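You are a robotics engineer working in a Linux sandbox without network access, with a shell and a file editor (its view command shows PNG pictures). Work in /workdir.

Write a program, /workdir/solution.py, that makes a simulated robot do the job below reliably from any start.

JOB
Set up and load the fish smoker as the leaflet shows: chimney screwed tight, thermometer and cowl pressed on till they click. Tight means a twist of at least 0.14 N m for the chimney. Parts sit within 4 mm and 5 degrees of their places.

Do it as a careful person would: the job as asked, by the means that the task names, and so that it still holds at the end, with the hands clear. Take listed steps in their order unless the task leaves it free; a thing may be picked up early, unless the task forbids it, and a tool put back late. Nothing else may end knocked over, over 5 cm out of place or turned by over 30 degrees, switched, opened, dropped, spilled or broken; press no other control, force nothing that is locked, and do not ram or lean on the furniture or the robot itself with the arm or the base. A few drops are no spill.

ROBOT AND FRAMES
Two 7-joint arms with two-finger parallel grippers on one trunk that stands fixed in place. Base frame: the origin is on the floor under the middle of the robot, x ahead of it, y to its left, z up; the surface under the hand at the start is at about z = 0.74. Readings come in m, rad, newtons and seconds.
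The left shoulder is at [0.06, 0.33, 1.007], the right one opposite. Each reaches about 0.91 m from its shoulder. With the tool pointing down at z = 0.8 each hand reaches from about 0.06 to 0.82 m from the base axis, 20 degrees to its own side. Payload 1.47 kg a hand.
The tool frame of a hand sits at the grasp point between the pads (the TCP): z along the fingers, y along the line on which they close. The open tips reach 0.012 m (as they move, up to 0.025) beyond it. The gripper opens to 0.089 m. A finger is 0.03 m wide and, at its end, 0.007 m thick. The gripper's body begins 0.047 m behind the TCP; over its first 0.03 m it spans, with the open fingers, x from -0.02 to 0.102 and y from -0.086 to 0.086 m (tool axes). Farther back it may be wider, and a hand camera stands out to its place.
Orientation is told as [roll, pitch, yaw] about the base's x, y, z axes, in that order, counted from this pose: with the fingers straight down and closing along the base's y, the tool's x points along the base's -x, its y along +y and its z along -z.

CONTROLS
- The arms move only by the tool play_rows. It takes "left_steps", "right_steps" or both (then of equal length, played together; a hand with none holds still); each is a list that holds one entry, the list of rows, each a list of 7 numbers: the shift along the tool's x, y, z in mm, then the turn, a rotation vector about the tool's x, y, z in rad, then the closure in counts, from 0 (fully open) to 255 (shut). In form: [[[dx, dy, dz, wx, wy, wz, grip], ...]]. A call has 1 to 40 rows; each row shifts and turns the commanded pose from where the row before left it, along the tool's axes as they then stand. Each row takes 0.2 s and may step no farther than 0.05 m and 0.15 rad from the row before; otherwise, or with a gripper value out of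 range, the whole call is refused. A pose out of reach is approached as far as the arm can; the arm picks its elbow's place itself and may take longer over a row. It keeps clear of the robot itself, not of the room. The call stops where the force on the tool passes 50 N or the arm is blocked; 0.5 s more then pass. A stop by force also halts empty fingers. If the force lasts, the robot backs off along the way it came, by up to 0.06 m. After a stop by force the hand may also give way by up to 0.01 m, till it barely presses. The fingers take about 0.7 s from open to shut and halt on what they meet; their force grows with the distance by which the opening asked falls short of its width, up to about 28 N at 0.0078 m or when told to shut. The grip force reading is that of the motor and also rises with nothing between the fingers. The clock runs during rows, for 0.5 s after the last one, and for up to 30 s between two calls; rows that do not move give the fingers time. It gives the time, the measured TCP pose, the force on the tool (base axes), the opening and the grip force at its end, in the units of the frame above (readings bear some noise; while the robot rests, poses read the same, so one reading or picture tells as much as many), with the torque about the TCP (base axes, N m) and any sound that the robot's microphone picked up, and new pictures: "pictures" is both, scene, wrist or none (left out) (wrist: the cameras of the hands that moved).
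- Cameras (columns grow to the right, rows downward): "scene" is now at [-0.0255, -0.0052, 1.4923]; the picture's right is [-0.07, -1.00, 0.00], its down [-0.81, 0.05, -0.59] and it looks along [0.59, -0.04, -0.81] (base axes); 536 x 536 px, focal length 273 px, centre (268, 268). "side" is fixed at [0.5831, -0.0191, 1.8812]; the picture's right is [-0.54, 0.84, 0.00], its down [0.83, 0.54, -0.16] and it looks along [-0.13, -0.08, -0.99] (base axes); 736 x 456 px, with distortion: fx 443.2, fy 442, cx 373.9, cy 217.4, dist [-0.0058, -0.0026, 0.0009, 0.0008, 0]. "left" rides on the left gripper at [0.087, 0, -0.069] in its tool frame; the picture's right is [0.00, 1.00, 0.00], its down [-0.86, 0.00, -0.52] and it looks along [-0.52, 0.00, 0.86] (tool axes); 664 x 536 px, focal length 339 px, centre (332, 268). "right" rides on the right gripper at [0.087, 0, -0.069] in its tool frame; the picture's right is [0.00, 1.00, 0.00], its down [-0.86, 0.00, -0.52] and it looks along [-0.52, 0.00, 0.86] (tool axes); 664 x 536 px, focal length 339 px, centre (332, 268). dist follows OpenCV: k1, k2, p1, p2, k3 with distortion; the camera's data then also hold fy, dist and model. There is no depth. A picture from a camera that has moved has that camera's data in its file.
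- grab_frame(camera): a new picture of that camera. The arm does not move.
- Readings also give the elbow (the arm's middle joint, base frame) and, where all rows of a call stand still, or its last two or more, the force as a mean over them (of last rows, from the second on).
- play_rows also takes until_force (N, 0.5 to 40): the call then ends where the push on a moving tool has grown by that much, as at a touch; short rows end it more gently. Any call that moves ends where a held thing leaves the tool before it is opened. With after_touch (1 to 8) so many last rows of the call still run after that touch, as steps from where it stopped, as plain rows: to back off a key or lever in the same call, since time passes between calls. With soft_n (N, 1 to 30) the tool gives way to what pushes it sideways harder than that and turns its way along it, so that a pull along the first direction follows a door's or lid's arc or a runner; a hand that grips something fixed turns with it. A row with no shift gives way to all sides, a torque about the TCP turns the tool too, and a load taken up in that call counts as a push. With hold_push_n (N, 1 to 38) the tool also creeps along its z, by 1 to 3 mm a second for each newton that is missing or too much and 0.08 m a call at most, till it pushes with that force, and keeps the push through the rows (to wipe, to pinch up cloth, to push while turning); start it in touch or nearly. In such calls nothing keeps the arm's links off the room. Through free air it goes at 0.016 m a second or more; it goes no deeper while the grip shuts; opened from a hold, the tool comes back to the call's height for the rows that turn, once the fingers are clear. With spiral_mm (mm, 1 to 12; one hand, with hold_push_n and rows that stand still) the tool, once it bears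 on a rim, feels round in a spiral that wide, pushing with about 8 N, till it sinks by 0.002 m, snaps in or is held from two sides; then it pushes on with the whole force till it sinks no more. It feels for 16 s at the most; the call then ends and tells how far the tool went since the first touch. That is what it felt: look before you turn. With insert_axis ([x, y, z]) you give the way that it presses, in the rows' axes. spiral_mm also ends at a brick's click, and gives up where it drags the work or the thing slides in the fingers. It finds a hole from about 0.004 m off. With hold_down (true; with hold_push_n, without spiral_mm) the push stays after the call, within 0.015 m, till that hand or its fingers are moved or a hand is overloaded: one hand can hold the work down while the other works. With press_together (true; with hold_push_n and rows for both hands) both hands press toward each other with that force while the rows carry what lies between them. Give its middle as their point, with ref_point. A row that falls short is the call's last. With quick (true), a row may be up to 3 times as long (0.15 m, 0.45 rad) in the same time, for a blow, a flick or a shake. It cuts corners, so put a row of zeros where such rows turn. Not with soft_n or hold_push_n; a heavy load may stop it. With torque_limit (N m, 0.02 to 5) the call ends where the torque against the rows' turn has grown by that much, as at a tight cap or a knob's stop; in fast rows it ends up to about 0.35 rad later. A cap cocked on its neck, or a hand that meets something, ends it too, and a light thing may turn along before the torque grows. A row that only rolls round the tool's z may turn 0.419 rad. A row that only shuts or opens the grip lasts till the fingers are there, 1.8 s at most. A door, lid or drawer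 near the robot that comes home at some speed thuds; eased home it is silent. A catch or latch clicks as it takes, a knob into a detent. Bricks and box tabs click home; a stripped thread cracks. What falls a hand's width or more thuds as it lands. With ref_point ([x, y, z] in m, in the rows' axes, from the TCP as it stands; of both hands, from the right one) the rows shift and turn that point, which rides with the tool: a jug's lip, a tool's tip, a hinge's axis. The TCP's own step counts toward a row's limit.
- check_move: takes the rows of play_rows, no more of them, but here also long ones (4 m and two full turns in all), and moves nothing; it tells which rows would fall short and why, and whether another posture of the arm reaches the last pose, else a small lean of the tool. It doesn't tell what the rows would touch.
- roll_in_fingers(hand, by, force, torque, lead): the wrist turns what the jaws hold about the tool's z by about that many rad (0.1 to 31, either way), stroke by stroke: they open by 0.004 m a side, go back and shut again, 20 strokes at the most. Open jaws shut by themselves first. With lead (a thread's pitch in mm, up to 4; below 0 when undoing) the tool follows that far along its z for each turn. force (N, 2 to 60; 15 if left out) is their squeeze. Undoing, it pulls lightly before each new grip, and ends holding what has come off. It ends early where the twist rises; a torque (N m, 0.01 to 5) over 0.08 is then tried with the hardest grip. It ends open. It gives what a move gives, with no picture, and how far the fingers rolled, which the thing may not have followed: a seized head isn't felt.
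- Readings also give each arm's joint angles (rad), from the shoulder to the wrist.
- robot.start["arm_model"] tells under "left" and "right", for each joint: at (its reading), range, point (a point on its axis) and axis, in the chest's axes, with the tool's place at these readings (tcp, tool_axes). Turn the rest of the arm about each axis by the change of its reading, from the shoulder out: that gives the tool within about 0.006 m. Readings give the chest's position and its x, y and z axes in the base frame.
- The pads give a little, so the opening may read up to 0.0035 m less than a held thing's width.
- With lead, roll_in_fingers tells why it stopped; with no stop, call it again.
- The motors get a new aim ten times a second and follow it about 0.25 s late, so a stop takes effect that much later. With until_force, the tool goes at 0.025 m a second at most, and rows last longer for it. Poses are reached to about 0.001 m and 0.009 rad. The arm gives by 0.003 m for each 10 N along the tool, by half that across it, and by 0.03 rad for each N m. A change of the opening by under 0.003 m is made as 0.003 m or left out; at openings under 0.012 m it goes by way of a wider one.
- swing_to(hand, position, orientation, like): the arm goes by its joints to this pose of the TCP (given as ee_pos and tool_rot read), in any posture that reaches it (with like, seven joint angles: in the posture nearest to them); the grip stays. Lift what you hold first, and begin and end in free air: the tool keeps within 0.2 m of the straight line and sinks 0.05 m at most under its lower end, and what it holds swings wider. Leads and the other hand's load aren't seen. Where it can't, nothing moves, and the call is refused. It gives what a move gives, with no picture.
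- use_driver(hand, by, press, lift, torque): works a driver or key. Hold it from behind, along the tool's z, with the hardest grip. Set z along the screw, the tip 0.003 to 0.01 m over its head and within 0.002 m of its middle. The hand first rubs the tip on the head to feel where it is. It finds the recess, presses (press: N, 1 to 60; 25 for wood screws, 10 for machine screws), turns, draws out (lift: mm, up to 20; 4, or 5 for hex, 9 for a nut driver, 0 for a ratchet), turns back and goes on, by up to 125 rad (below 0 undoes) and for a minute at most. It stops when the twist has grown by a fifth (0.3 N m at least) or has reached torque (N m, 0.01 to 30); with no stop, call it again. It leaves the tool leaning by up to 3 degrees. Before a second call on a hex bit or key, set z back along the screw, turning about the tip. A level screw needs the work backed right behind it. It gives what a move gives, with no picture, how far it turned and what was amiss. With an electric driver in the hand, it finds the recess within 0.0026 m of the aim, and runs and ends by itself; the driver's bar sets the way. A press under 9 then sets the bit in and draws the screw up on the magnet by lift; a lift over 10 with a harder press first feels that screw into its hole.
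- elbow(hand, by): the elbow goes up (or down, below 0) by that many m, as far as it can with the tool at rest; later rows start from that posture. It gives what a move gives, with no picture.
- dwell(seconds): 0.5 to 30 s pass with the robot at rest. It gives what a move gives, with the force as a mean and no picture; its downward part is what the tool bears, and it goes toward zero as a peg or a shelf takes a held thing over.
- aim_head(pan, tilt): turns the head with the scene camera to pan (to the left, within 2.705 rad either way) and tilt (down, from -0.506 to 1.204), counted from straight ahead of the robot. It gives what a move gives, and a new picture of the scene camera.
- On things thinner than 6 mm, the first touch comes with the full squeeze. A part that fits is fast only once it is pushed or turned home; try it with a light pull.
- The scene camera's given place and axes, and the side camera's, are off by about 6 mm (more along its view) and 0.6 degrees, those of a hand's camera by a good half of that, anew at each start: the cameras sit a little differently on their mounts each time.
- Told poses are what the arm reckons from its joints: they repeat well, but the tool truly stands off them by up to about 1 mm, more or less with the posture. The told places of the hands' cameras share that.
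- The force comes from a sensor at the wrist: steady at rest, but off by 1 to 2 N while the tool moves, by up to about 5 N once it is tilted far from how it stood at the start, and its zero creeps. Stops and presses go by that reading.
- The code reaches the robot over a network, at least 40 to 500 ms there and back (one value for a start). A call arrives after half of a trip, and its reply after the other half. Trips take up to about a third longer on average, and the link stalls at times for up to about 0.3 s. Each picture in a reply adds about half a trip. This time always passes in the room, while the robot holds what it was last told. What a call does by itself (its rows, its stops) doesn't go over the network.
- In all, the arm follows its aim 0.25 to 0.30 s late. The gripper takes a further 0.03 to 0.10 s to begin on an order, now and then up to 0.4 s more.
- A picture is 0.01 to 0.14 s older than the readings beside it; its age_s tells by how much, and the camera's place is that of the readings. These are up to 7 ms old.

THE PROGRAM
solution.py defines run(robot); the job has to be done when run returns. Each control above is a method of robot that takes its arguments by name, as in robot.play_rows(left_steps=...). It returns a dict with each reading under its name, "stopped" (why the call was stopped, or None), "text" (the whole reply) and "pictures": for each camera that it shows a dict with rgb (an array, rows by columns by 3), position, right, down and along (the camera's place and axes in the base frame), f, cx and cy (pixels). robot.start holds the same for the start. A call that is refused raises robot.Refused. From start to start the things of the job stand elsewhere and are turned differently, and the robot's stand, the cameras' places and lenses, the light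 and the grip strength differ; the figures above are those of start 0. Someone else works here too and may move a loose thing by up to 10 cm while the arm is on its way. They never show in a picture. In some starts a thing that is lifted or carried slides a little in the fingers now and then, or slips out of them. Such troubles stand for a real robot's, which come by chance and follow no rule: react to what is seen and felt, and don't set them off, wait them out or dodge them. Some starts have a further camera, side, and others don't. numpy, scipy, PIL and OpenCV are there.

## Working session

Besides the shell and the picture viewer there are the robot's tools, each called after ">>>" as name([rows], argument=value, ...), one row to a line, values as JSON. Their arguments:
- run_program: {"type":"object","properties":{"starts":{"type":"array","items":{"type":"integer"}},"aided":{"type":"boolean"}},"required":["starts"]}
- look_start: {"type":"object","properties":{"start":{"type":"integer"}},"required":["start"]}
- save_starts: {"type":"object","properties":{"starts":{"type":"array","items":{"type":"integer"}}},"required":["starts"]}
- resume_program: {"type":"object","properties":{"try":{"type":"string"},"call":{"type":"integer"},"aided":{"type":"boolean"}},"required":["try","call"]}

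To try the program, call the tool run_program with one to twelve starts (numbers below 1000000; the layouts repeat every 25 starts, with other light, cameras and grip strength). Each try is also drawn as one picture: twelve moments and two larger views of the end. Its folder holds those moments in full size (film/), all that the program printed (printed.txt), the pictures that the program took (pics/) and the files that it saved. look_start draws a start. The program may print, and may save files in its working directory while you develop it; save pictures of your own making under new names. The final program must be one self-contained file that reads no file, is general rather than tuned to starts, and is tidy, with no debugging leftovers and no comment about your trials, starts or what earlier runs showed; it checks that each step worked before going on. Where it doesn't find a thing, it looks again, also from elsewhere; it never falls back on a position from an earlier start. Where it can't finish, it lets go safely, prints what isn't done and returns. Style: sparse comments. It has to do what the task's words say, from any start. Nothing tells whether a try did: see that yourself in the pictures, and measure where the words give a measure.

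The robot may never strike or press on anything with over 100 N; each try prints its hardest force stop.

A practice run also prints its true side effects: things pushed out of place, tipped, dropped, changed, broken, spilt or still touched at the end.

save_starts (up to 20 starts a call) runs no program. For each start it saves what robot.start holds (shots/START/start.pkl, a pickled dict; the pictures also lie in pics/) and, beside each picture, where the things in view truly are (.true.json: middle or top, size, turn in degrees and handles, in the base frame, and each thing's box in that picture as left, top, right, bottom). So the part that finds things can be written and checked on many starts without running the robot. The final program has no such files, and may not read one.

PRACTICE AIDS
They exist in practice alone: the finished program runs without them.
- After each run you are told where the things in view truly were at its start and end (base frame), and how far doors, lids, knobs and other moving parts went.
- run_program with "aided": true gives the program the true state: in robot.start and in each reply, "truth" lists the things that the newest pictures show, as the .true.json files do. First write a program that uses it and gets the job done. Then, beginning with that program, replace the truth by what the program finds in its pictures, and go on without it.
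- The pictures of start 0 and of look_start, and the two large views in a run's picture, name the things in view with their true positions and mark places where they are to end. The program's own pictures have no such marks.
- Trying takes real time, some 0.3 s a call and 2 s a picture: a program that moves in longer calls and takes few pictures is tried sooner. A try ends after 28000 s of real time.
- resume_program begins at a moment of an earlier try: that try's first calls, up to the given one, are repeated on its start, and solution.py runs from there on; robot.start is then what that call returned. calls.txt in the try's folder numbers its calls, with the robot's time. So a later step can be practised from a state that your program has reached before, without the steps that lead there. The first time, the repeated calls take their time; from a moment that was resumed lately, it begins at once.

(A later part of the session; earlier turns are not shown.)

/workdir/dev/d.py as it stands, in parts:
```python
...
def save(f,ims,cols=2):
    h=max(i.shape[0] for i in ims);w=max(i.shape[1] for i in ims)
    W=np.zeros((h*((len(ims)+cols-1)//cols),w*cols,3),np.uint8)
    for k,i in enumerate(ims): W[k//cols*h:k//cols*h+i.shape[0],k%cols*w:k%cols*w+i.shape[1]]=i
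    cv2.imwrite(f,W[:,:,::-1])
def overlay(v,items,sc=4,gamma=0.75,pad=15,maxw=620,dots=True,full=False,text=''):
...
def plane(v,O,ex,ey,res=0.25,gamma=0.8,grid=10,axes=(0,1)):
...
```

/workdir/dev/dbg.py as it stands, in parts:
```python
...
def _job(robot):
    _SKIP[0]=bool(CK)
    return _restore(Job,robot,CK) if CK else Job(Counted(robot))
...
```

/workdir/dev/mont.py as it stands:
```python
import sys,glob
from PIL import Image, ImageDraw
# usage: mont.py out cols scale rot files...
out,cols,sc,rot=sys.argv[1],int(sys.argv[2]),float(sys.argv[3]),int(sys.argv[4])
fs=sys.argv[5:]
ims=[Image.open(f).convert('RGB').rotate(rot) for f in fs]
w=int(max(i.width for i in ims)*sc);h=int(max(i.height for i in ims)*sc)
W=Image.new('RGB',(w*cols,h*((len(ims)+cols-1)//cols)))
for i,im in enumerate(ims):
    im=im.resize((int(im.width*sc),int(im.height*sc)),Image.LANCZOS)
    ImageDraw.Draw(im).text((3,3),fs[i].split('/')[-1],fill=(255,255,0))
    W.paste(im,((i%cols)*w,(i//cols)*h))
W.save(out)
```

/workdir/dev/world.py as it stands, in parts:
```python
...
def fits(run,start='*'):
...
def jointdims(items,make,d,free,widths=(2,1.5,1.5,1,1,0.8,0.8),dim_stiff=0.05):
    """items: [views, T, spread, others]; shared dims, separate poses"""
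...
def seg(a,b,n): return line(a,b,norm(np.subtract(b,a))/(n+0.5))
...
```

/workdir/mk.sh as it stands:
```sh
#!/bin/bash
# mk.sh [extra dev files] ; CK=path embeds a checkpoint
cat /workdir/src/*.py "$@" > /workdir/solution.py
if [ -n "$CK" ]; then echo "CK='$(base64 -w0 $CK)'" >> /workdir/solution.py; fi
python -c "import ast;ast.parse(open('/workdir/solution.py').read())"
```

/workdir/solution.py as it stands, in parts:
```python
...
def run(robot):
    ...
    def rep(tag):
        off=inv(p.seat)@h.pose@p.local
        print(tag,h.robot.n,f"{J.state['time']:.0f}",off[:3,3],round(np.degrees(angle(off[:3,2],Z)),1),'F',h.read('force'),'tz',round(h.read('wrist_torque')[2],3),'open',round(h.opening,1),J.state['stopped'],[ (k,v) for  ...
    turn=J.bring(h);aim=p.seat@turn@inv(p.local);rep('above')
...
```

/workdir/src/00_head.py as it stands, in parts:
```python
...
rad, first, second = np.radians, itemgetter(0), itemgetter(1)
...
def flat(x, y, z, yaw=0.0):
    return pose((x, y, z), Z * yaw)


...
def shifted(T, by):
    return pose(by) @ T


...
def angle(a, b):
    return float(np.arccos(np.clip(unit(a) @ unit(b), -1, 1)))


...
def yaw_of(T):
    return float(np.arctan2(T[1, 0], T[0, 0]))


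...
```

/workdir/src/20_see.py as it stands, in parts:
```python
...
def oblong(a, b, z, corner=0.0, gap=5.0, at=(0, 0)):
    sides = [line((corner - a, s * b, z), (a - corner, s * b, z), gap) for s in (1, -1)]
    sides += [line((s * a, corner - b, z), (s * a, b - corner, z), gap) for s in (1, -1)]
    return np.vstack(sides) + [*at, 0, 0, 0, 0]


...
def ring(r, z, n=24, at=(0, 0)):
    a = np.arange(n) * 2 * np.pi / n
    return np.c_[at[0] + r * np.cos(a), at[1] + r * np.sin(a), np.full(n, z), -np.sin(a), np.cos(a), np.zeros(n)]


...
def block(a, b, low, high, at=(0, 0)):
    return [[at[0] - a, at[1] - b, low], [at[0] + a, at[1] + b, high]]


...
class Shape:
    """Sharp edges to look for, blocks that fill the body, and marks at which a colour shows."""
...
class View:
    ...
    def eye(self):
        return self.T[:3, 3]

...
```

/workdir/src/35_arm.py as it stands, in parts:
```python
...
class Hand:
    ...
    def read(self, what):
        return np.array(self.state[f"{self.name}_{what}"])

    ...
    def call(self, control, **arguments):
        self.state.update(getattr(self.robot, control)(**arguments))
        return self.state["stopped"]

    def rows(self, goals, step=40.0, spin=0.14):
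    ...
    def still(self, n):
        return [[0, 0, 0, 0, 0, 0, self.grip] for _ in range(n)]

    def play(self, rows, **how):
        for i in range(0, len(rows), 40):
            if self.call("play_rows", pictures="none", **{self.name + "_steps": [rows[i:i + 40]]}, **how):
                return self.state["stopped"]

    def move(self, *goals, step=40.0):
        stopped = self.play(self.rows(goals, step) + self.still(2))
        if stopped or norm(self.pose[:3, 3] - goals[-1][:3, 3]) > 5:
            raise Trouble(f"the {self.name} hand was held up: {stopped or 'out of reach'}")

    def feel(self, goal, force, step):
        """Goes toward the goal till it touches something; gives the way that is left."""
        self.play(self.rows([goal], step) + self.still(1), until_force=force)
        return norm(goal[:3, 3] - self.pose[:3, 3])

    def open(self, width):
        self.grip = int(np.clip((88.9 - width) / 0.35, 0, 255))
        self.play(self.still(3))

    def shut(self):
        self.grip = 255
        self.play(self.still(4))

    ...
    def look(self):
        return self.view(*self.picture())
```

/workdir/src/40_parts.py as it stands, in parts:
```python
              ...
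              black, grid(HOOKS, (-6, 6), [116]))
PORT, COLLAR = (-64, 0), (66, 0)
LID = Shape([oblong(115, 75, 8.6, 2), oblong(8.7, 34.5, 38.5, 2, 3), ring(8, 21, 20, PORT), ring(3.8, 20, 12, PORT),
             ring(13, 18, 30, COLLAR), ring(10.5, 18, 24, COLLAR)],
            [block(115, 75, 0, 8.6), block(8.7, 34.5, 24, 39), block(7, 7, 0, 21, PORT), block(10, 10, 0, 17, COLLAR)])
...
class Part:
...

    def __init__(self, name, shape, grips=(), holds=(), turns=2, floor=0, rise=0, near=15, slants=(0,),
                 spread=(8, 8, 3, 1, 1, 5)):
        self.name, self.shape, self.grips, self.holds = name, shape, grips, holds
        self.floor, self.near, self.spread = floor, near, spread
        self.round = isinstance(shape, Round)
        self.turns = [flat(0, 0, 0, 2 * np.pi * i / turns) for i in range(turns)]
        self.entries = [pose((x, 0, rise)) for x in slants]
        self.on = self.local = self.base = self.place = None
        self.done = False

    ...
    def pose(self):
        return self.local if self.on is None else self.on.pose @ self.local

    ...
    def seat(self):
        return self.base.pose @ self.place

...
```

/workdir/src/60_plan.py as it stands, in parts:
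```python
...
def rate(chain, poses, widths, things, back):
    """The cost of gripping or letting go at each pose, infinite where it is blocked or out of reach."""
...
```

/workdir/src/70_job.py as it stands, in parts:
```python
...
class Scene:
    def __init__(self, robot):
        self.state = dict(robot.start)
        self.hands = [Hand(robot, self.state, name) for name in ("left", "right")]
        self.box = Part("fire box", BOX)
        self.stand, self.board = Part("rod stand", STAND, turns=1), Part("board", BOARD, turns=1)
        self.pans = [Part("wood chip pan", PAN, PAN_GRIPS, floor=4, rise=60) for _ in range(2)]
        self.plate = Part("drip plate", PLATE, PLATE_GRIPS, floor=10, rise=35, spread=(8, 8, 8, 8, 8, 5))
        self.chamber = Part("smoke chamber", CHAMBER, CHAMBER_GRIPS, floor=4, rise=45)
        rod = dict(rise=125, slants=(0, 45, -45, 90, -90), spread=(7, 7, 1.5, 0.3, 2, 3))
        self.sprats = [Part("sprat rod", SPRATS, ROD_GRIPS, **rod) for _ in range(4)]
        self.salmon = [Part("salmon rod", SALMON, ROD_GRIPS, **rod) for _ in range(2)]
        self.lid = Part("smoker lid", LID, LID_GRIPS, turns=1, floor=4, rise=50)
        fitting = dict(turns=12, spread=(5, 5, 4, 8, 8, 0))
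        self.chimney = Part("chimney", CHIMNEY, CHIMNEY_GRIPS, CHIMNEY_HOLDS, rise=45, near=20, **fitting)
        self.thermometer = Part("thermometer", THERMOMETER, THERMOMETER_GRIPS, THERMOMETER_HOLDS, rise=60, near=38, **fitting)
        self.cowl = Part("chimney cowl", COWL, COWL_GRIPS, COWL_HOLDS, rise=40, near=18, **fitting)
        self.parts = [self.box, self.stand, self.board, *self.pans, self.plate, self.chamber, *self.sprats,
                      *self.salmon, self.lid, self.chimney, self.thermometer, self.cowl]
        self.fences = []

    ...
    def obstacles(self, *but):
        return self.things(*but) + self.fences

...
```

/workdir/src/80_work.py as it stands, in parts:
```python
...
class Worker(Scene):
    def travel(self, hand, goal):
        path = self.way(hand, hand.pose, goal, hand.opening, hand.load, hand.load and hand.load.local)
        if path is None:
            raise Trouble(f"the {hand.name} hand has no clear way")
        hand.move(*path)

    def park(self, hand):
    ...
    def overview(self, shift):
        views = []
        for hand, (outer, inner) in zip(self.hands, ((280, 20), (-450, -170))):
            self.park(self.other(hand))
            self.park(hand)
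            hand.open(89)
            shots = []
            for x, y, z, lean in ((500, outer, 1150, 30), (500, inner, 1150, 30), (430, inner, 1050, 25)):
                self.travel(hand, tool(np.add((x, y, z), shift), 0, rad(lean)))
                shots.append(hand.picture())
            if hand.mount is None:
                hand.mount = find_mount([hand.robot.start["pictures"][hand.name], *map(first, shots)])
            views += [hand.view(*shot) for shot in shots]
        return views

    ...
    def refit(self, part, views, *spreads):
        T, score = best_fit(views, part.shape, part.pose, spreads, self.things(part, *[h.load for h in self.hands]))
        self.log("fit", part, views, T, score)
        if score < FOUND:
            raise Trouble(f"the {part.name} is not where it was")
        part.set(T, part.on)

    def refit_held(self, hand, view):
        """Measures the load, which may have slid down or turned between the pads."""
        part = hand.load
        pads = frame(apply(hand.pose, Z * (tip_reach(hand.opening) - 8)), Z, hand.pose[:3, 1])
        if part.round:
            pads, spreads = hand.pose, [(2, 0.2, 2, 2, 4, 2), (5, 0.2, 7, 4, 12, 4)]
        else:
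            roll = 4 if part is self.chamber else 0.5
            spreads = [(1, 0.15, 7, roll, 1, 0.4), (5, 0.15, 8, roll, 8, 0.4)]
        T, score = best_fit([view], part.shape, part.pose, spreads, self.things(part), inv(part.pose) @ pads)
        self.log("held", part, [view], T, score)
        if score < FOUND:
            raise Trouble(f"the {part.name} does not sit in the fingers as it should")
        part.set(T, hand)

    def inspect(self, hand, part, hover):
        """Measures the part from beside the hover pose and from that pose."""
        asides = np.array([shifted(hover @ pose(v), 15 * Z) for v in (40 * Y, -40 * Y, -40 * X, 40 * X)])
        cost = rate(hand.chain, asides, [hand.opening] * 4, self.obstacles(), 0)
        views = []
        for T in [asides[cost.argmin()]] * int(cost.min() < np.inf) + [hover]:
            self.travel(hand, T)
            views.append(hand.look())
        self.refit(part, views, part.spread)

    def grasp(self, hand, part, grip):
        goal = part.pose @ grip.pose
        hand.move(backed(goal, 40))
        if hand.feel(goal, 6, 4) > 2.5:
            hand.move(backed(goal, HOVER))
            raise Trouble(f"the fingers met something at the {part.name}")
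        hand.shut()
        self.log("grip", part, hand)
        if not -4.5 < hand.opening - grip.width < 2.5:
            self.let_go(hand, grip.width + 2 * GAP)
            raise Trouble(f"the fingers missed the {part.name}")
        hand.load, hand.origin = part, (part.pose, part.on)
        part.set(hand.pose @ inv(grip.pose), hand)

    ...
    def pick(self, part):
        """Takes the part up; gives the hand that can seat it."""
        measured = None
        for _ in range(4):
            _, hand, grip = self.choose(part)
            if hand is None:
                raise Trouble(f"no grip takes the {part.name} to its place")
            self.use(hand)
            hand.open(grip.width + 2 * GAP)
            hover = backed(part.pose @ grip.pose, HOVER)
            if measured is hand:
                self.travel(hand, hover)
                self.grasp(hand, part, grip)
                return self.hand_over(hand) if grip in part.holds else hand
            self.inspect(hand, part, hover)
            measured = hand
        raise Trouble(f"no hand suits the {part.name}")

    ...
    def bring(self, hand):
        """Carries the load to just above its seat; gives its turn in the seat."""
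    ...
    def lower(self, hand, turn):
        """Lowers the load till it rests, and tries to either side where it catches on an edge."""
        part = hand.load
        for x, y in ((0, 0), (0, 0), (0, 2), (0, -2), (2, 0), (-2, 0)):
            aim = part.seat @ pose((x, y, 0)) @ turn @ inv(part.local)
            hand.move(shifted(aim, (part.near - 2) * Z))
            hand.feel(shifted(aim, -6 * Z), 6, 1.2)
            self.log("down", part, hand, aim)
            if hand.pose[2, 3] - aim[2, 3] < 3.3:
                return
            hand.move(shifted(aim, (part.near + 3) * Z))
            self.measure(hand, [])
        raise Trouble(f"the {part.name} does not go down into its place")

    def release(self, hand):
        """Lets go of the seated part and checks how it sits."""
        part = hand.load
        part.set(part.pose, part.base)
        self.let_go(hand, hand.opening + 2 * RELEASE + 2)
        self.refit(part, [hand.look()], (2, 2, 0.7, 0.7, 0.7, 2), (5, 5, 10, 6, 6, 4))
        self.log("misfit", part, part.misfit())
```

>>> resume_program(try="018_start10", call=276)

```text
start 10: the program ran to its end; ended at 680 s after 10 calls; force stops 0; side effects: none; picture: runs/019_start10/film.png
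truly, at the start (base frame, m): fire box middle [0.527, -0.091, 0.767], turned -101.0 degrees; drip plate middle [0.433, 0.294, 0.765], turned -105.0 degrees; smoke chamber middle [0.621, -0.407, 0.811], turned -90.0 degrees; wood chip pan middle [0.397, 0.123, 0.755], turned -90.0 degrees; wood chip pan middle [0.489, 0.142, 0.755], turned 90.0 degrees; sprat rod middle [0.604, 0.306, 0.81], turned -90.0 degrees; salmon rod middle [0.604, 0.142, 0.814], turned -90.0 degrees; sprat rod middle [0.604, 0.265, 0.81], turned -90.0 degrees; sprat rod middle [0.604, 0.224, 0.81], turned -90.0 degrees; salmon rod middle [0.604, 0.101, 0.814], turned -90.0 degrees; sprat rod middle [0.604, 0.183, 0.81], turned -90.0 degrees; smoker lid middle [0.449, -0.406, 0.764], turned -90.0 degrees; thermometer middle [0.376, -0.022, 0.778], turned -90.0 degrees; chimney middle [0.376, -0.09, 0.778], turned -90.0 degrees; chimney cowl middle [0.337, -0.193, 0.761], turned -143.0 degrees; fittings holder middle [0.376, -0.09, 0.763], turned -90.0 degrees
truly, at the end (base frame, m): fire box middle [0.527, -0.091, 0.767], turned -101.0 degrees; drip plate middle [0.528, -0.09, 0.791], turned -101.0 degrees; smoke chamber middle [0.526, -0.092, 0.852], turned -101.0 degrees; wood chip pan middle [0.533, -0.06, 0.76], turned -100.0 degrees; wood chip pan middle [0.521, -0.121, 0.76], turned -100.0 degrees; sprat rod middle [0.529, -0.077, 0.86], turned -101.0 degrees; salmon rod middle [0.518, -0.14, 0.864], turned -101.0 degrees; sprat rod middle [0.54, -0.013, 0.86], turned -100.0 degrees; sprat rod middle [0.524, -0.108, 0.86], turned -101.0 degrees; salmon rod middle [0.536, -0.045, 0.864], turned -101.0 degrees; sprat rod middle [0.512, -0.171, 0.86], turned -101.0 degrees; smoker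 lid middle [0.526, -0.092, 0.935], turned -101.0 degrees; thermometer middle [0.376, -0.022, 0.778], turned -90.0 degrees; chimney middle [0.512, -0.159, 0.95], turned -159.0 degrees; chimney cowl middle [0.337, -0.193, 0.76], turned -143.0 degrees; fittings holder middle [0.377, -0.09, 0.763], turned -90.0 degrees
orque: [-0.02, 0.04, 0.01]
left_opening: 0.0884
left_grasp_force: 0.0
left_joint angles: [-0.408, -0.735, -0.012, 2.335, -0.01, 1.538, -0.417]
left_elbow: [-0.085, 0.2679, 1.26]
right_ee_pos: [0.5122, -0.1585, 0.991]
right_tool_rot: [-0.0
['stopped', 'text', 'time', 'left_ee_pos', 'left_tool_rot', 'left_force', 'left_wrist_torque', 'left_opening', 'left_grasp_force', 'left_joint angles', 'left_elbow', 'right_ee_pos', 'right_tool_rot', 'right_force', 'right_wrist_torque', 'right_opening', 'right_grasp_force', 'right_joint angles', 'right_elbow', 'chest position', 'chest axes', 'head pan, tilt', 'arm_model', 'left_mean force', 'right_mean force', "right joints allow a turn about the tool's z of", "left joints allow a turn about the tool's z of", 'stopped in row 15 (right hand)', 'stopped in row 17 (left hand)', 'stopped in row 16 (left hand)', 'stopped in row 15 (left hand)', 'stopped in row 14 (left hand)', 'stopped in row 13 (left hand)', 'pictures', 'stopped in row 12 (right hand)', 'the right tool went since the first touch', 'stopped in row 6 (right hand)', 'fingers rolled', 'strokes']
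roll 285 680 [ 2.3 -2.1 -0.2] 0.8 F [ 0.4  0.9 -1.1] tz 0.01 open 42.0 the twist at the wrist rose to the torque asked for []
time: 679.9
left_ee_pos: [0.2999, 0.4397, 1.08]
left_tool_rot: [-0.004, 0.002, 3.14]
left_force: [0.3, -0.1, 0.4]
left_mean force: [0.31, -0.1, 0.38]
left_wrist_torque: [0.0, 0.03, 0.01]
left_opening: 0.0884
left_grasp_force: 0.1
left_joint angles: [-0.408, -0.735, -0.012, 2.335, -0.01, 1.538, -0.417]
left_elbow: [-0.085, 0.2679, 1.26]
right_ee_pos: [0.512, -0.1584, 0.9909]
right_tool_rot: [0.003,
['stopped', 'text', 'time', 'left_ee_pos', 'left_tool_rot', 'left_force', 'left_wrist_torque', 'left_opening', 'left_grasp_force', 'left_joint angles', 'left_elbow', 'right_ee_pos', 'right_tool_rot', 'right_force', 'right_wrist_torque', 'right_opening', 'right_grasp_force', 'right_joint angles', 'right_elbow', 'chest position', 'chest axes', 'head pan, tilt', 'arm_model', 'left_mean force', 'right_mean force', "right joints allow a turn about the tool's z of", "left joints allow a turn about the tool's z of", 'stopped in row 15 (right hand)', 'stopped in row 17 (left hand)', 'stopped in row 16 (left hand)', 'stopped in row 15 (left hand)', 'stopped in row 14 (left hand)', 'stopped in row 13 (left hand)', 'pictures', 'stopped in row 12 (right hand)', 'the right tool went since the first touch', 'stopped in row 6 (right hand)', 'fingers rolled', 'strokes']
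```

```bash
cd /workdir/runs/019_start10; grep -E "^(above|touch|spiral|roll)" printed.txt; grep -vE "^(left|chest|head|right_joint|right_elbow|right_grasp)" texts.txt | tail -n 58 | cut -c1-260; python ../../dev/mont.py /tmp/a.png 2 1 180 a1.png a2.png
```

```text
above 280 581 [-0.3 -0.2 20.6] 0.1 F [ 0.2  0.7 -1.3] tz 0.01 open 27.6 None []
touch 281 584 [-0.6  0.3  9.6] 0.1 F [0.1 0.9 0. ] tz 0.01 open 27.6 stopped in row 12 (right hand): the force on the tool changed by as much as was asked; the commanded pose now lies on the row's line, as far along as the tool got []
spiral 283 597 [ 5.  -2.6  5.8] 0.9 F [ 0.8  0.8 -0.2] tz -0.01 open 26.8 stopped in row 6 (right hand): it sank and bears again, or is held from two sides; the commanded pose is now the measured one []
roll 284 667 [ 2.4 -2.  -0.1] 0.9 F [ 0.   0.9 -0.3] tz 0.01 open 41.2 the twist at the wrist rose to the torque asked for []
roll 285 680 [ 2.3 -2.1 -0.2] 0.8 F [ 0.4  0.9 -1.1] tz 0.01 open 42.0 the twist at the wrist rose to the torque asked for []
right_ee_pos: [0.5159, -0.1566, 1.034]
right_tool_rot: [-0.014, -0.007, -2.03]
right_force: [0.1, 0.5, -1.1]
right_mean force: [0.09, 0.5, -1.14]
right_wrist_torque: [-0.08, 0.03, 0.01]
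right_opening: 0.0276
right joints allow a turn about the tool's z of: [3.84, -2.269]
--- 279 play_rows {'pictures': 'none'}
time: 581.0
right_ee_pos: [0.5149, -0.1546, 1.0117]
right_tool_rot: [-0.004, -0.017, -2.018]
right_force: [0.2, 0.7, -1.3]
right_mean force: [0.47, 0.5, -1.5]
right_wrist_torque: [-0.1, 0.04, 0.01]
right_opening: 0.0276
right joints allow a turn about the tool's z of: [3.84, -2.269]
--- 281 play_rows {'pictures': 'none', 'until_force': 4}
time: 584.4
right_ee_pos: [0.5154, -0.1544, 1.0007]
right_tool_rot: [-0.004, -0.017, -2.018]
right_force: [0.1, 0.9, 0.0]
right_wrist_torque: [-0.12, 0.01, 0.01]
right_opening: 0.0276
right joints allow a turn about the tool's z of: [3.84, -2.269]
stopped in row 12 (right hand): the force on the tool changed by as much as was asked; the commanded pose now lies on the row's line, as far along as the tool got
--- 283 play_rows {'pictures': 'none', 'hold_push_n': 8, 'spiral_mm': 3}
time: 597.1
right_ee_pos: [0.5112, -0.16, 0.9969]
right_tool_rot: [-0.004, -0.002, -2.042]
right_force: [0.8, 0.8, -0.2]
right_mean force: [0.4, 0.81, 6.58]
right_wrist_torque: [0.0, -0.02, -0.01]
right_opening: 0.0268
right joints allow a turn about the tool's z of: [3.665, -2.269]
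the right tool went since the first touch: [-0.0047, -0.0064, -0.0035]
stopped in row 6 (right hand): it sank and bears again, or is held from two sides; the commanded pose is now the measured one
--- 284 roll_in_fingers {'hand': 'right', 'by': 20, 'force': 20, 'torque': 0.22, 'lead': 2.0}
time: 667.1
right_ee_pos: [0.5122, -0.1585, 0.991]
right_tool_rot: [-0.002, -0.014, 2.035]
right_force: [0.0, 0.9, -0.3]
right_mean force: [0.12, 0.7, -0.23]
right_wrist_torque: [-0.14, 0.02, 0.01]
right_opening: 0.0412
fingers rolled: 18.151
strokes: 8
stopped: the twist at the wrist rose to the torque asked for
--- 285 roll_in_fingers {'hand': 'right', 'by': 20, 'force': 20, 'torque': 0.22, 'lead': 2.0}
time: 679.9
right_ee_pos: [0.512, -0.1584, 0.9909]
right_tool_rot: [0.003, -0.014, 1.621]
right_force: [0.4, 0.9, -1.1]
right_mean force: [0.38, 0.79, -0.89]
right_wrist_torque: [-0.13, 0.08, 0.01]
right_opening: 0.042
fingers rolled: 0.367
strokes: 2
stopped: the twist at the wrist rose to the torque asked for
```

View /tmp/a.png

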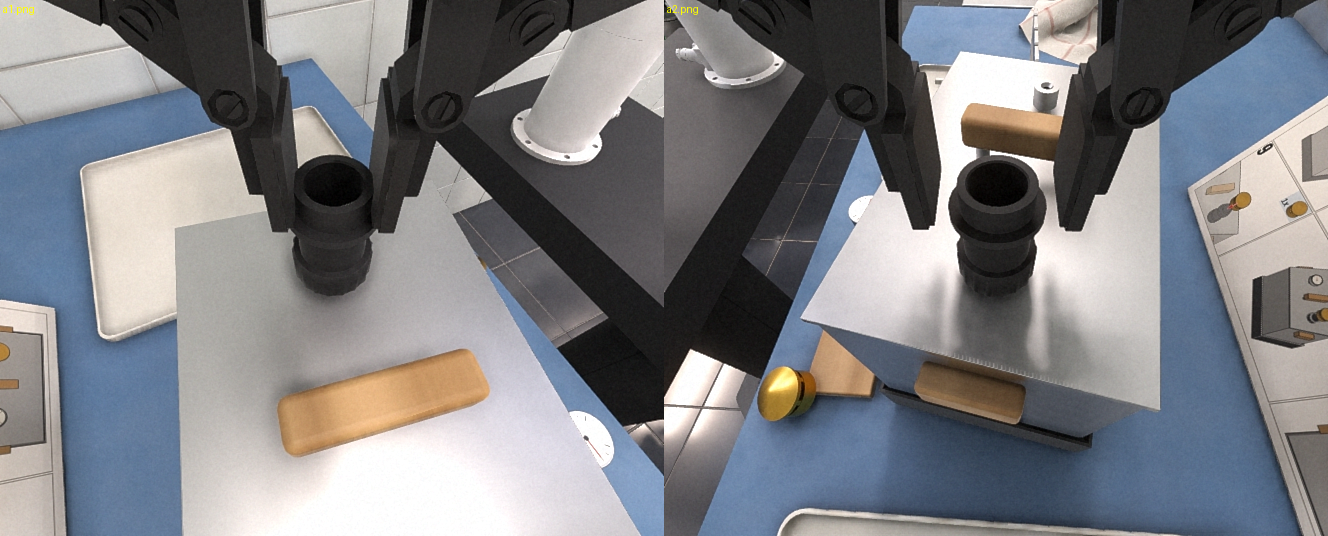

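```bash
cd /workdir/dev && cat > t7.py <<'E'
from world import *
F=fits(18)
def make(a,b,h,cx,cy,cr,ci,ch,px,py,pr,pi,ph,ha,hb,hh):
    return Shape([*[seg((-a+3,s*b,h),(a-3,s*b,h),44) for s in(1,-1)],*[seg((s*a,-b+3,h),(s*a,b-3,h),30) for s in(1,-1)],
      *[seg((s*ha,-hb+3,hh),(s*ha,hb-3,hh),20) for s in(1,-1)],*[seg((-ha+3,s*hb,hh),(ha-3,s*hb,hh),5) for s in(1,-1)],
      ring(cr,ch,30,(cx,cy)),ring(ci,ch,24,(cx,cy)),ring(pr,ph,20,(px,py)),ring(pi,ph,12,(px,py))],[block(a,b,0,h),block(ha,hb,24,hh)])
d0=dict(a=115,b=75,h=8.6,cx=66,cy=0,cr=13,ci=10.5,ch=18,px=-64,py=0,pr=8,pi=3.8,ph=21,ha=8.7,hb=34.5,hh=38.5)
ims=[]
it=[[F[k]['views'],F[k]['T'],(2,2,2,1,1,1),[]] for k in (61,66)]+[[F[62]['views'],F[62]['T'],(2,2,2,1,1,1),[]]]
for v in it[2][0]: v.loads=[]
for k in (61,66,62):
    ims.append(overlay(F[k]['views'][-1],[(LID,F[k]['T'])],sc=2,maxw=800))
d=jointdims(it,make,d0,['cx','cy','cr','ci','ch','px','py','pr','pi','ph','ha','hb','hh','b'],widths=(4,3,3,2,1.5,1,1,1))
v=it[1][0][-1];T=it[1][1]
ims=[plane(it[k][0][-1],it[k][1]@pose((0,0,z)),(x-22,x+22),(-22,22),res=0.12) for k in (0,1,2) for x,z in ((66,18),(-64,21))]
save('/tmp/a.png',ims,4)
E
python t7.py
```

```text
score 0.659 med 0.27 {'cx': 66.63, 'cy': -0.39, 'cr': 12.25, 'ci': 10.35, 'ch': 17.26, 'px': -63.5, 'py': 0.89, 'pr': 7.88, 'pi': 3.94, 'ph': 22.04, 'ha': 8.8, 'hb': 34.79, 'hh': 37.44, 'b': 74.88}
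```

View /tmp/a.png

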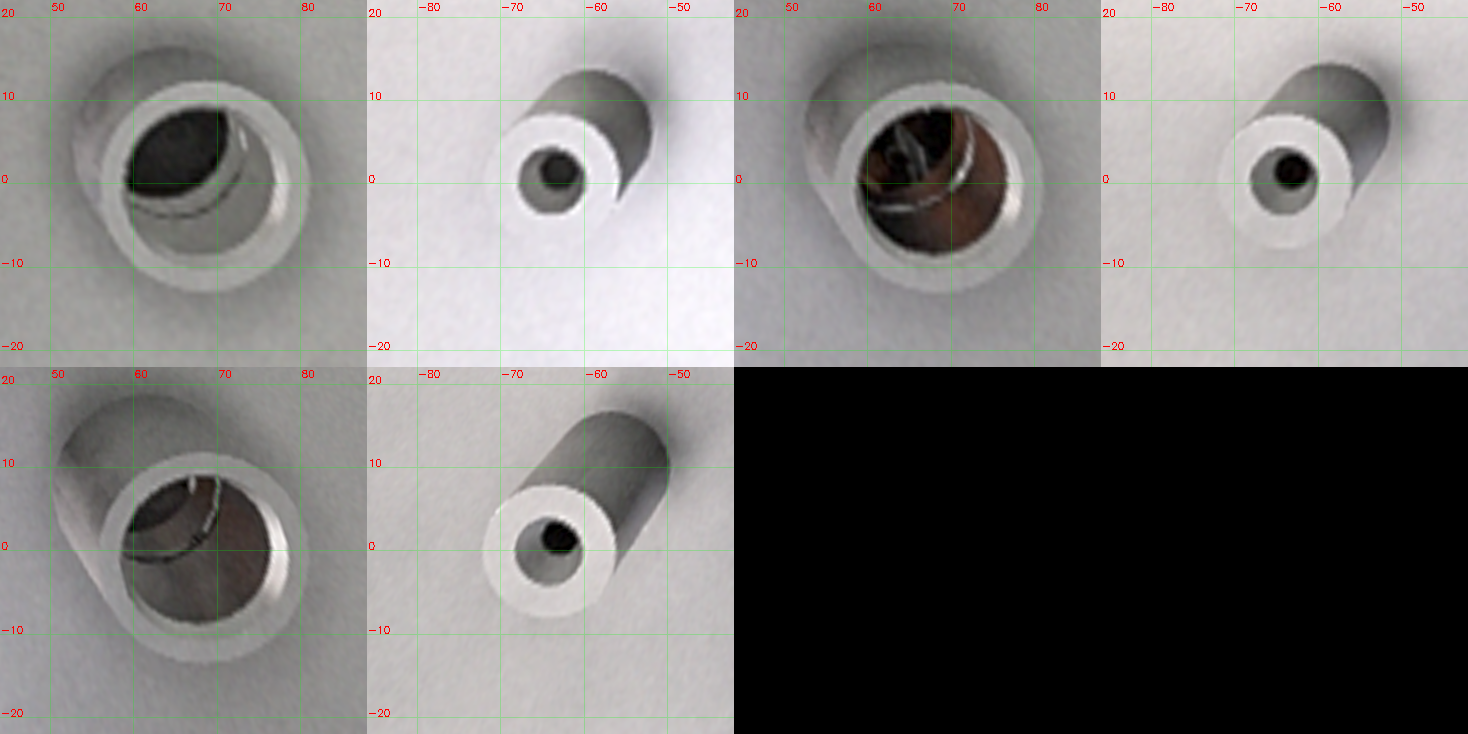

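```bash
cd /workdir && python - <<'E'
f='/workdir/src/40_parts.py';s=open(f).read()
s=s.replace("PORT, COLLAR = (-64, 0), (66, 0)","PORT, COLLAR = (-64, 0), (68, 0)")
s=s.replace("oblong(8.7, 34.5, 38.5, 2, 3), ring(8, 21, 20, PORT), ring(3.8, 20, 12, PORT),\n             ring(13, 18, 30, COLLAR), ring(10.5, 18, 24, COLLAR)]","oblong(8.8, 34.8, 37.6, 2, 3), ring(7.9, 21.3, 24, PORT), ring(3.9, 21.3, 16, PORT),\n             ring(12.3, 18.3, 36, COLLAR), ring(9.1, 17.3, 24, COLLAR)]")
s=s.replace("rise=0, near=15, slants","rise=0, near=15, proud=3, slants").replace("self.floor, self.near, self.spread = floor, near, spread","self.floor, self.near, self.proud, self.spread = floor, near, proud, spread")
open(f,'w').write(s)
f='/workdir/src/70_job.py';s=open(f).read()
s=s.replace("near=20,","near=20, proud=8,").replace("near=38,","near=38, proud=24,").replace("near=18,","near=18, proud=9,").replace("rod = dict(rise=125,","rod = dict(rise=125, proud=5,")
open(f,'w').write(s)
f='/workdir/src/80_work.py';s=open(f).read()
s=s.replace("spreads = [(1, 0.15, 7, roll, 1, 0.4), (5, 0.15, 8, roll, 8, 0.4)]","spreads = [(0.1, 0.05, 7, roll, 0.5, 0.3), (5, 0.15, 8, roll, 8, 0.4)]")
s=s.replace("roll = 4 if part is self.chamber else 0.5","roll = 4 if part is self.chamber else 0.3")
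s=s.replace("aim[2, 3] < 3.3:","aim[2, 3] < part.proud:")
a=s.index('    def inspect(self');b=s.index('    def grasp(self')
s=s[:a]+'''    def inspect(self, hand, part, stop, *spreads):
        """Measures the part from the stop and from a pose beside it, whichever is nearer first."""
        asides = np.array([shifted(stop @ pose(v), 15 * Z) for v in (40 * Y, -40 * Y, -40 * X, 40 * X)])
        cost = rate(hand.chain, asides, [hand.opening] * 4, self.obstacles(), 0)
        stops = [asides[cost.argmin()]] * int(cost.min() < np.inf) + [stop]
        self.refit(part, self.tour(hand, stops[::-1] if norm(hand.pose - stop) < 5 else stops), *spreads)

    def tour(self, hand, stops):
        views = []
        for T in stops:
            if norm(hand.pose - T) > 1:
                self.travel(hand, T)
            views.append(hand.look())
        return views

'''+s[b:]
s=s.replace("""            views = []
            for T in poses:
                self.travel(hand, T)
                views.append(hand.look())
            found""","""            views = self.tour(hand, poses)
            found""")
s=s.replace("self.inspect(hand, part, hover)\n","self.inspect(hand, part, hover, part.spread)\n")
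s=s.replace("self.refit(part, [hand.look()], (2, 2, 0.7, 0.7, 0.7, 2), (5, 5, 10, 6, 6, 4))","self.inspect(hand, part, hand.pose, (2, 2, 1, 1, 1, 2), (5, 5, 10, 6, 6, 4))")
open(f,'w').write(s)
E
cat > dev/x4.py <<'E'
def run(robot):
    J=_job(robot);h=J.hands[1];p=J.chimney;p.place=flat(*COLLAR,35)
    def rep(tag):
        off=inv(p.seat)@h.pose@(p.local if p.on is h else np.eye(4))
        print(tag,h.robot.n,f"{J.state['time']:.0f}",off[:3,3],round(np.degrees(angle(off[:3,2],Z)),1),'yaw',round(yaw_of(h.pose),3),'F',h.read('force'),'tz',round(h.read('wrist_torque')[2],3),'open',round(h.opening,1),(J.state['stopped'] or '')[:90],[l for l in J.state['text'].split('\n') if 'sound' in l or 'click' in l or 'rolled' in l or 'heard' in l])
    turn=J.bring(h);rep('above');J.lower(h,turn);rep('touch')
    h.call('roll_in_fingers',hand=h.name,by=30,force=20,torque=0.22,lead=2.0);rep('roll')
    h.shut();rep('shut')
    for i in range(4):
        h.play([[0,0,0,0,0,0.02,255]]+h.still(2));rep('turn')
    J.release(h);p.done=True
    for p,base,place in ((J.thermometer,J.lid,flat(*PORT,13)),(J.cowl,J.chimney,flat(0,0,30.5))):
        p.base,p.place=base,place
        h=J.pick(p);turn=J.bring(h);rep('above')
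        aim=p.seat@turn@inv(p.local)
        h.feel(shifted(aim,-3*Z),4,1.2);rep('touch')
        for i in range(14):
            h.play(h.rows([shifted(h.pose,-1.5*Z)])+h.still(2));rep('push')
            if h.read('force')[2]>32: break
        h.play(h.rows([shifted(h.pose,7*Z)])+h.still(2));rep('ease')
        J.release(h);p.done=True
    for h in J.hands: J.park(h)
E
CK=runs/018_start10/ck_276_picked.pkl ./mk.sh dev/dbg.py dev/x4.py
```

```text
(no output)
```

>>> resume_program(try="018_start10", call=276)

```text
start 10: the program crashed; ended at 779 s after 86 calls; force stops 0; side effects: none; picture: runs/020_start10/film.png
truly, at the start (base frame, m): fire box middle [0.527, -0.091, 0.767], turned -101.0 degrees; drip plate middle [0.433, 0.294, 0.765], turned -105.0 degrees; smoke chamber middle [0.621, -0.407, 0.811], turned -90.0 degrees; wood chip pan middle [0.397, 0.123, 0.755], turned -90.0 degrees; wood chip pan middle [0.489, 0.142, 0.755], turned 90.0 degrees; sprat rod middle [0.604, 0.306, 0.81], turned -90.0 degrees; salmon rod middle [0.604, 0.142, 0.814], turned -90.0 degrees; sprat rod middle [0.604, 0.265, 0.81], turned -90.0 degrees; sprat rod middle [0.604, 0.224, 0.81], turned -90.0 degrees; salmon rod middle [0.604, 0.101, 0.814], turned -90.0 degrees; sprat rod middle [0.604, 0.183, 0.81], turned -90.0 degrees; smoker lid middle [0.449, -0.406, 0.764], turned -90.0 degrees; thermometer middle [0.376, -0.022, 0.778], turned -90.0 degrees; chimney middle [0.376, -0.09, 0.778], turned -90.0 degrees; chimney cowl middle [0.337, -0.193, 0.761], turned -143.0 degrees; fittings holder middle [0.376, -0.09, 0.763], turned -90.0 degrees
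truly, at the end (base frame, m): fire box middle [0.527, -0.091, 0.767], turned -101.0 degrees; smoke chamber middle [0.527, -0.09, 0.852], turned -101.0 degrees; sprat rod middle [0.514, -0.169, 0.86], turned -101.0 degrees; smoker lid middle [0.528, -0.09, 0.935], turned -101.0 degrees; thermometer middle [0.54, -0.027, 0.941], turned 169.0 degrees; chimney middle [0.515, -0.157, 0.951], turned -176.0 degrees; chimney cowl middle [0.515, -0.157, 0.982], turned -89.0 degrees; fittings holder middle [0.376, -0.09, 0.763], turned -90.0 degrees; fish smoker leaflet middle [0.842, -0.126, 0.873], turned -90.0 degrees; smoker tray middle [0.534, -0.406, 0.746], turned -90.0 degrees; rod stand middle [0.519, 0.204, 0.792], turned -90.0 degrees
 -0.3  0. ] 0.54
752/344 15 held cowl [-0.  -0.   0.1 -0.2 -0.1 -0.2] 0.65
752/344 16 fit chimney [-0.2 -0.   1.1 -0.2 -0.   0. ] 0.54
above 344 752 [ 0.   0.4 17.1] 0.4 yaw -1.351 F [ 0.  -0.3 -0.4] tz 0.01 open 41.6  []
touch 345 756 [-0.  -0.5  0.1] 0.4 yaw -1.351 F [ 0.3 -0.1  0.8] tz 0.01 open 41.6 stopped in row 18 (left hand): the force on the tool changed by as much as was asked; the  []
push 346 758 [-0.  -0.5  0.1] 0.4 yaw -1.351 F [ 0.1 -0.1  2.2] tz 0.01 open 41.6  []
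push 347 759 [-0.1 -0.5 -0. ] 0.4 yaw -1.351 F [-0.5  0.7  4.7] tz 0.01 open 41.6  []
push 348 760 [-0.1 -0.5 -0.1] 0.4 yaw -1.351 F [-0.8  1.1  6. ] tz 0.01 open 41.6  []
push 349 761 [-0.2 -0.5 -0.2] 0.5 yaw -1.351 F [-1.5  1.8  8.1] tz 0.01 open 41.6  []
push 350 763 [-0.2 -0.5 -0.2] 0.5 yaw -1.351 F [-1.8  2.   9.4] tz 0.0 open 41.6  []
push 351 764 [-0.3 -0.6 -0.3] 0.6 yaw -1.351 F [-2.1  2.8 11.7] tz 0.0 open 41.6  []
push 352 765 [-0.3 -0.6 -0.4] 0.7 yaw -1.352 F [-2.4  3.  12.9] tz 0.0 open 41.6  []
push 353 766 [-0.5 -0.8 -0.6] 0.8 yaw -1.353 F [-2.8  3.4 15.2] tz 0.0 open 41.6  []
push 354 768 [-0.4 -0.7 -0.7] 0.9 yaw -1.353 F [-2.5  2.1 16.2] tz 0.0 open 41.6  []
push 355 769 [-0.  -0.3 -1.5] 0.8 yaw -1.353 F [-3.7  4.9 17.5] tz -0.02 open 41.6  ['heard: snap']
push 356 770 [-0.  -0.4 -1.6] 1.0 yaw -1.353 F [-4.   5.1 18.8] tz -0.03 open 41.6  []
push 357 772 [-0.1 -0.7 -1.9] 1.1 yaw -1.353 F [-4.5  6.  20.3] tz -0.01 open 41.6  []
push 358 773 [-0.5 -1.  -2.4] 1.2 yaw -1.355 F [-5.1  6.3 21.5] tz -0.02 open 41.6  []
push 359 774 [-0.7 -1.2 -2.7] 1.4 yaw -1.355 F [-5.   5.2 22.4] tz -0.03 open 41.6  []
ease 360 775 [-0.7 -1.2 -2.7] 1.1 yaw -1.355 F [-2.9  2.6 14.8] tz -0.03 open 41.6  []
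Traceback (most recent call last):
  File "solution.py", line 1395, in run
    J.release(h);p.done=True
    ~~~~~~~~~^^^
  File "solution.py", line 1272, in release
    self.let_go(hand, hand.opening + 2 * RELEASE + 2)
    ~~~~~~~~~~~^^^^^^^^^^^^^^^^^^^^^^^^^^^^^^^^^^^^^^
  File "solution.py", line 1189, in let_go
    hand.move(backed(hand.pose, CLEAR))
    ~~~~~~~~~^^^^^^^^^^^^^^^^^^^^^^^^^^
  File "solution.py", line 620, in move
    raise Trouble(f"the {self.name} hand was held up: {stopped or 'out of reach'}")
<run_path>.Trouble: the left hand was held up: out of reach
```

```bash
cd /workdir/runs/020_start10; head -n 52 printed.txt | cut -c1-170 | sed 's/stopped in row.*as was asked/STOP/'; grep -B3 -A3 heard texts.txt | cut -c1-200 | grep -E "heard|---"; grep -vE "^(right|chest|head|left_elbow|left_grasp)" texts.txt | tail -n 32 | cut -c1-300
```

```text
583/278 1 held chimney [ 0.3 -0.2 -0.8  0.4  0.2 -0. ] 0.47
583/278 2 fit lid [-1.4  1.2 -1.4 -0.2  0.2  0.8] 0.63
585/280 3 held chimney [-0.1  0.2  0.4  0.1 -0.2 -0.1] 0.45
585/280 4 fit lid [-0.   0.1 -1.4 -0.3  0.3  0. ] 0.66
above 280 585 [ 1.1 -0.6 20.4] 0.1 yaw -1.498 F [ 0.   0.6 -1.5] tz 0.01 open 27.6  []
590/282 down chimney [0.7 0.3 6.5] [ 0.   0.6 -0.3] stopped in row 14 (right hand): the forc
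touch 282 590 [-0.5  0.6  6.5] 0.1 yaw -1.491 F [ 0.   0.6 -0.3] tz 0.0 open 27.6 STOP; t
roll 283 652 [-0.8  0.2  2.1] 0.2 yaw -2.364 F [ 0.3  0.7 -0.4] tz 0.01 open 42.0  ['fingers rolled: 16.581']
shut 284 653 [-0.8  0.1  2.1] 0.2 yaw -2.364 F [ 0.3  0.8 -0.5] tz 0.01 open 26.4  []
turn 285 654 [-0.8  0.   2.1] 0.3 yaw -2.379 F [ 0.2  0.6 -0.5] tz 0.03 open 26.4  []
turn 286 656 [-0.8  0.1  2.1] 0.3 yaw -2.397 F [ 0.2  0.6 -0.3] tz 0.03 open 26.4  []
turn 287 657 [-0.8  0.1  2.1] 0.2 yaw -2.417 F [ 0.5  0.8 -0.1] tz 0.04 open 26.4  []
turn 288 658 [-0.8  0.1  2.1] 0.2 yaw -2.442 F [ 0.7  0.6 -0.4] tz 0.03 open 26.4  []
663/293 5 fit chimney [ 0.3 -0.4 -0.9 -0.3  0.2  0. ] 0.53
663/293 misfit chimney [1.7 0.2]
678/299 6 fit thermometer [ 1.3  0.  -2.1  0.2  0.3 -0. ] 0.54
688/304 grip thermometer right 37.6 27.0 lean 3 [ 0.6  0.8 -0.6] [ 0.6  0.2  0.2  2.3  0.   0.7 -2.1]
692/306 7 held thermometer [ 0.8 -0.3  2.5 -0.7 -2.8 -0. ] 0.52
692/306 8 fit lid [ 0.7  0.7 -0.9 -0.2 -0.3 -0.4] 0.63
694/308 9 held thermometer [ 0.2 -0.1 -0.2 -0.4 -0.2 -0.1] 0.63
694/308 10 fit lid [-0.  -0.  -1.2 -0.3 -0.3  0.1] 0.61
above 308 694 [ 0.6 -0.2 38. ] 0.4 yaw 1.118 F [ 0.4  1.1 -0.6] tz 0.01 open 37.6  []
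touch 309 698 [ 0.1 -0.1 25.8] 0.5 yaw 1.117 F [-0.3  0.3 -1. ] tz 0.01 open 37.6 STOP; t
push 310 699 [ 0.  -0.4 24.9] 0.4 yaw 1.117 F [ 0.3  0.5 -1. ] tz 0.01 open 37.6  []
push 311 700 [ 0.2 -0.3 23.5] 0.4 yaw 1.117 F [ 0.2  0.7 -0.5] tz 0.01 open 37.6  []
push 312 702 [-0.  -0.3 21.6] 0.4 yaw 1.117 F [ 0.2  0.5 -0.5] tz 0.01 open 37.6  []
push 313 703 [-0.  -0.3 20.6] 0.4 yaw 1.117 F [ 0.3  0.6 -0.6] tz 0.01 open 37.6  []
push 314 704 [ 0.3 -0.4 19.7] 0.5 yaw 1.118 F [-0.2 -0.2  0.5] tz 0.01 open 37.6  []
push 315 706 [ 0.  -0.4 18.4] 0.4 yaw 1.117 F [0.2 0.3 1.6] tz 0.01 open 37.6  []
push 316 707 [ 0.4 -0.2 17.9] 0.4 yaw 1.117 F [0.2 0.  2.7] tz 0.01 open 37.6  []
push 317 708 [ 0.2 -0.4 17.2] 0.4 yaw 1.117 F [-0.2 -0.2  4. ] tz 0.01 open 37.6  []
push 318 709 [ 0.3 -0.4 13.6] 0.4 yaw 1.117 F [0.4 0.8 1. ] tz 0.01 open 37.6  []
push 319 711 [ 0.1 -0.5 11.7] 0.4 yaw 1.117 F [0.4 0.8 1.2] tz 0.01 open 37.6  []
push 320 712 [ 0.1 -0.5 11.2] 0.4 yaw 1.117 F [0.  0.5 2.5] tz 0.01 open 37.6  []
push 321 713 [ 0.2 -0.3 10.7] 0.4 yaw 1.117 F [-0.6  0.1  3.9] tz 0.01 open 37.6  []
push 322 714 [ 0.1 -0.2 10.2] 0.4 yaw 1.117 F [-1.3 -0.4  5.5] tz 0.01 open 37.6  []
push 323 716 [ 0.3 -0.6 10. ] 0.4 yaw 1.117 F [-2.1 -0.8  7.1] tz 0.01 open 37.6  []
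ease 324 717 [ 0.1 -0.6 11.7] 0.5 yaw 1.117 F [ 0.7  0.9 -2.1] tz 0.01 open 37.6  []
722/329 11 fit thermometer [-0.1  0.1  0.2  0.3  0.4  0. ] 0.63
722/329 misfit thermometer [11.9  0.2]
736/335 12 fit cowl [ 0.5  0.7  0.2  5.1 -0.3  0. ] 0.76
746/340 grip cowl left 41.6 26.5 lean 10 [ 0.  -0.5  0.2] [ 0.7  0.8  0.5  1.6 -0.6  1.  -0.8]
750/342 13 held cowl [ 0.2 -0.3  0.6 -5.3  1.3 -2.2] 0.7
750/342 14 fit chimney [-0.7 -0.  -0.1 -0.3 -0.3  0. ] 0.54
752/344 15 held cowl [-0.  -0.   0.1 -0.2 -0.1 -0.2] 0.65
752/344 16 fit chimney [-0.2 -0.   1.1 -0.2 -0.   0. ] 0.54
above 344 752 [ 0.   0.4 17.1] 0.4 yaw -1.351 F [ 0.  -0.3 -0.4] tz 0.01 open 41.6  []
touch 345 756 [-0.  -0.5  0.1] 0.4 yaw -1.351 F [ 0.3 -0.1  0.8] tz 0.01 open 41.6 STOP; t
push 346 758 [-0.  -0.5  0.1] 0.4 yaw -1.351 F [ 0.1 -0.1  2.2] tz 0.01 open 41.6  []
push 347 759 [-0.1 -0.5 -0. ] 0.4 yaw -1.351 F [-0.5  0.7  4.7] tz 0.01 open 41.6  []
push 348 760 [-0.1 -0.5 -0.1] 0.4 yaw -1.351 F [-0.8  1.1  6. ] tz 0.01 open 41.6  []
push 349 761 [-0.2 -0.5 -0.2] 0.5 yaw -1.351 F [-1.5  1.8  8.1] tz 0.01 open 41.6  []
heard: snap
--- 356 play_rows {'pictures': 'none'}
left_joint angles: [0.459, 0.62, 0.485, 1.204, -0.159, 1.22, -0.473]
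left joints allow a turn about the tool's z of: [2.793, -3.84]
--- 360 play_rows {'pictures': 'none'}
time: 775.4
left_ee_pos: [0.5153, -0.1553, 0.9971]
left_tool_rot: [0.035, 0.19, 1.787]
left_force: [-2.9, 2.6, 14.8]
left_mean force: [-3.01, 2.65, 14.85]
left_wrist_torque: [-0.04, -0.01, -0.03]
left_opening: 0.0416
left_joint angles: [0.463, 0.625, 0.483, 1.196, -0.161, 1.229, -0.471]
left joints allow a turn about the tool's z of: [2.793, -3.84]
--- 361 play_rows {'pictures': 'none'}
time: 777.2
left_ee_pos: [0.5153, -0.1552, 0.9971]
left_tool_rot: [0.035, 0.19, 1.787]
left_force: [-0.1, -0.2, 0.2]
left_mean force: [-0.02, -0.1, 0.35]
left_wrist_torque: [0.01, -0.03, 0.01]
left_opening: 0.05
left_joint angles: [0.461, 0.621, 0.483, 1.201, -0.159, 1.227, -0.473]
left joints allow a turn about the tool's z of: [2.793, -3.665]
--- 362 play_rows {'pictures': 'none'}
time: 778.7
left_ee_pos: [0.5154, -0.1467, 1.0265]
left_tool_rot: [0.04, 0.18, 1.787]
left_force: [-0.1, -0.1, -0.3]
left_mean force: [-0.26, -0.01, 0.07]
left_wrist_torque: [-0.02, -0.03, 0.01]
left_opening: 0.05
left_joint angles: [0.464, 0.613, 0.483, 1.122, -0.154, 1.323, -0.48]
left joints allow a turn about the tool's z of: [2.793, -3.665]
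```

```bash
cd /workdir && python - <<'E'
f='/workdir/src/35_arm.py';s=open(f).read()
s=s.replace('''        stopped = self.play(self.rows(goals, step) + self.still(2))
        if stopped or''','''        stopped = self.play(self.rows(goals, step) + self.still(2))
        if not stopped and norm(self.pose[:3, 3] - goals[-1][:3, 3]) > 2.5:
            stopped = self.play(self.rows(goals[-1:], step) + self.still(2))
        if stopped or''')
open(f,'w').write(s)
E
cat > dev/x4.py <<'E'
def run(robot):
    J=_job(robot);h=J.hands[1];p=J.chimney;p.place=flat(*COLLAR,35)
    def rep(tag):
        off=inv(p.seat)@h.pose@(p.local if p.on is h else np.eye(4))
        print(tag,h.robot.n,f"{J.state['time']:.0f}",off[:3,3],round(np.degrees(angle(off[:3,2],Z)),1),'yaw',round(yaw_of(h.pose),3),'F',h.read('force'),'tz',round(h.read('wrist_torque')[2],3),'open',round(h.opening,1),(J.state['stopped'] or '')[:50],[l for l in J.state['text'].split('\n') if 'rolled' in l or 'heard' in l],J.state.pop('heard',''))
    turn=J.bring(h);J.lower(h,turn);rep('touch')
    for i in range(3):
        st=h.call('roll_in_fingers',hand=h.name,by=30,force=20,torque=0.22,lead=2.0);rep('roll')
        if st: break
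    h.shut();rep('shut')
    for i in range(14):
        h.play([[0,0,0,0,0,0.04,255]]+h.still(2));rep('turn')
    J.release(h);p.done=True
    for p,base,place in ((J.thermometer,J.lid,flat(*PORT,13)),(J.cowl,J.chimney,flat(0,0,30.5))):
        p.base,p.place=base,place
        h=J.pick(p);turn=J.bring(h);rep('above')
        aim=p.seat@turn@inv(p.local)
        for F in (8,14,20,26,32):
            h.feel(shifted(aim,-20*Z),F,1.2);rep(f'feel{F}')
        J.release(h);p.done=True
    for h in J.hands: J.park(h)
E
CK=runs/018_start10/ck_276_picked.pkl ./mk.sh dev/dbg.py dev/x4.py
```

```text
(no output)
```

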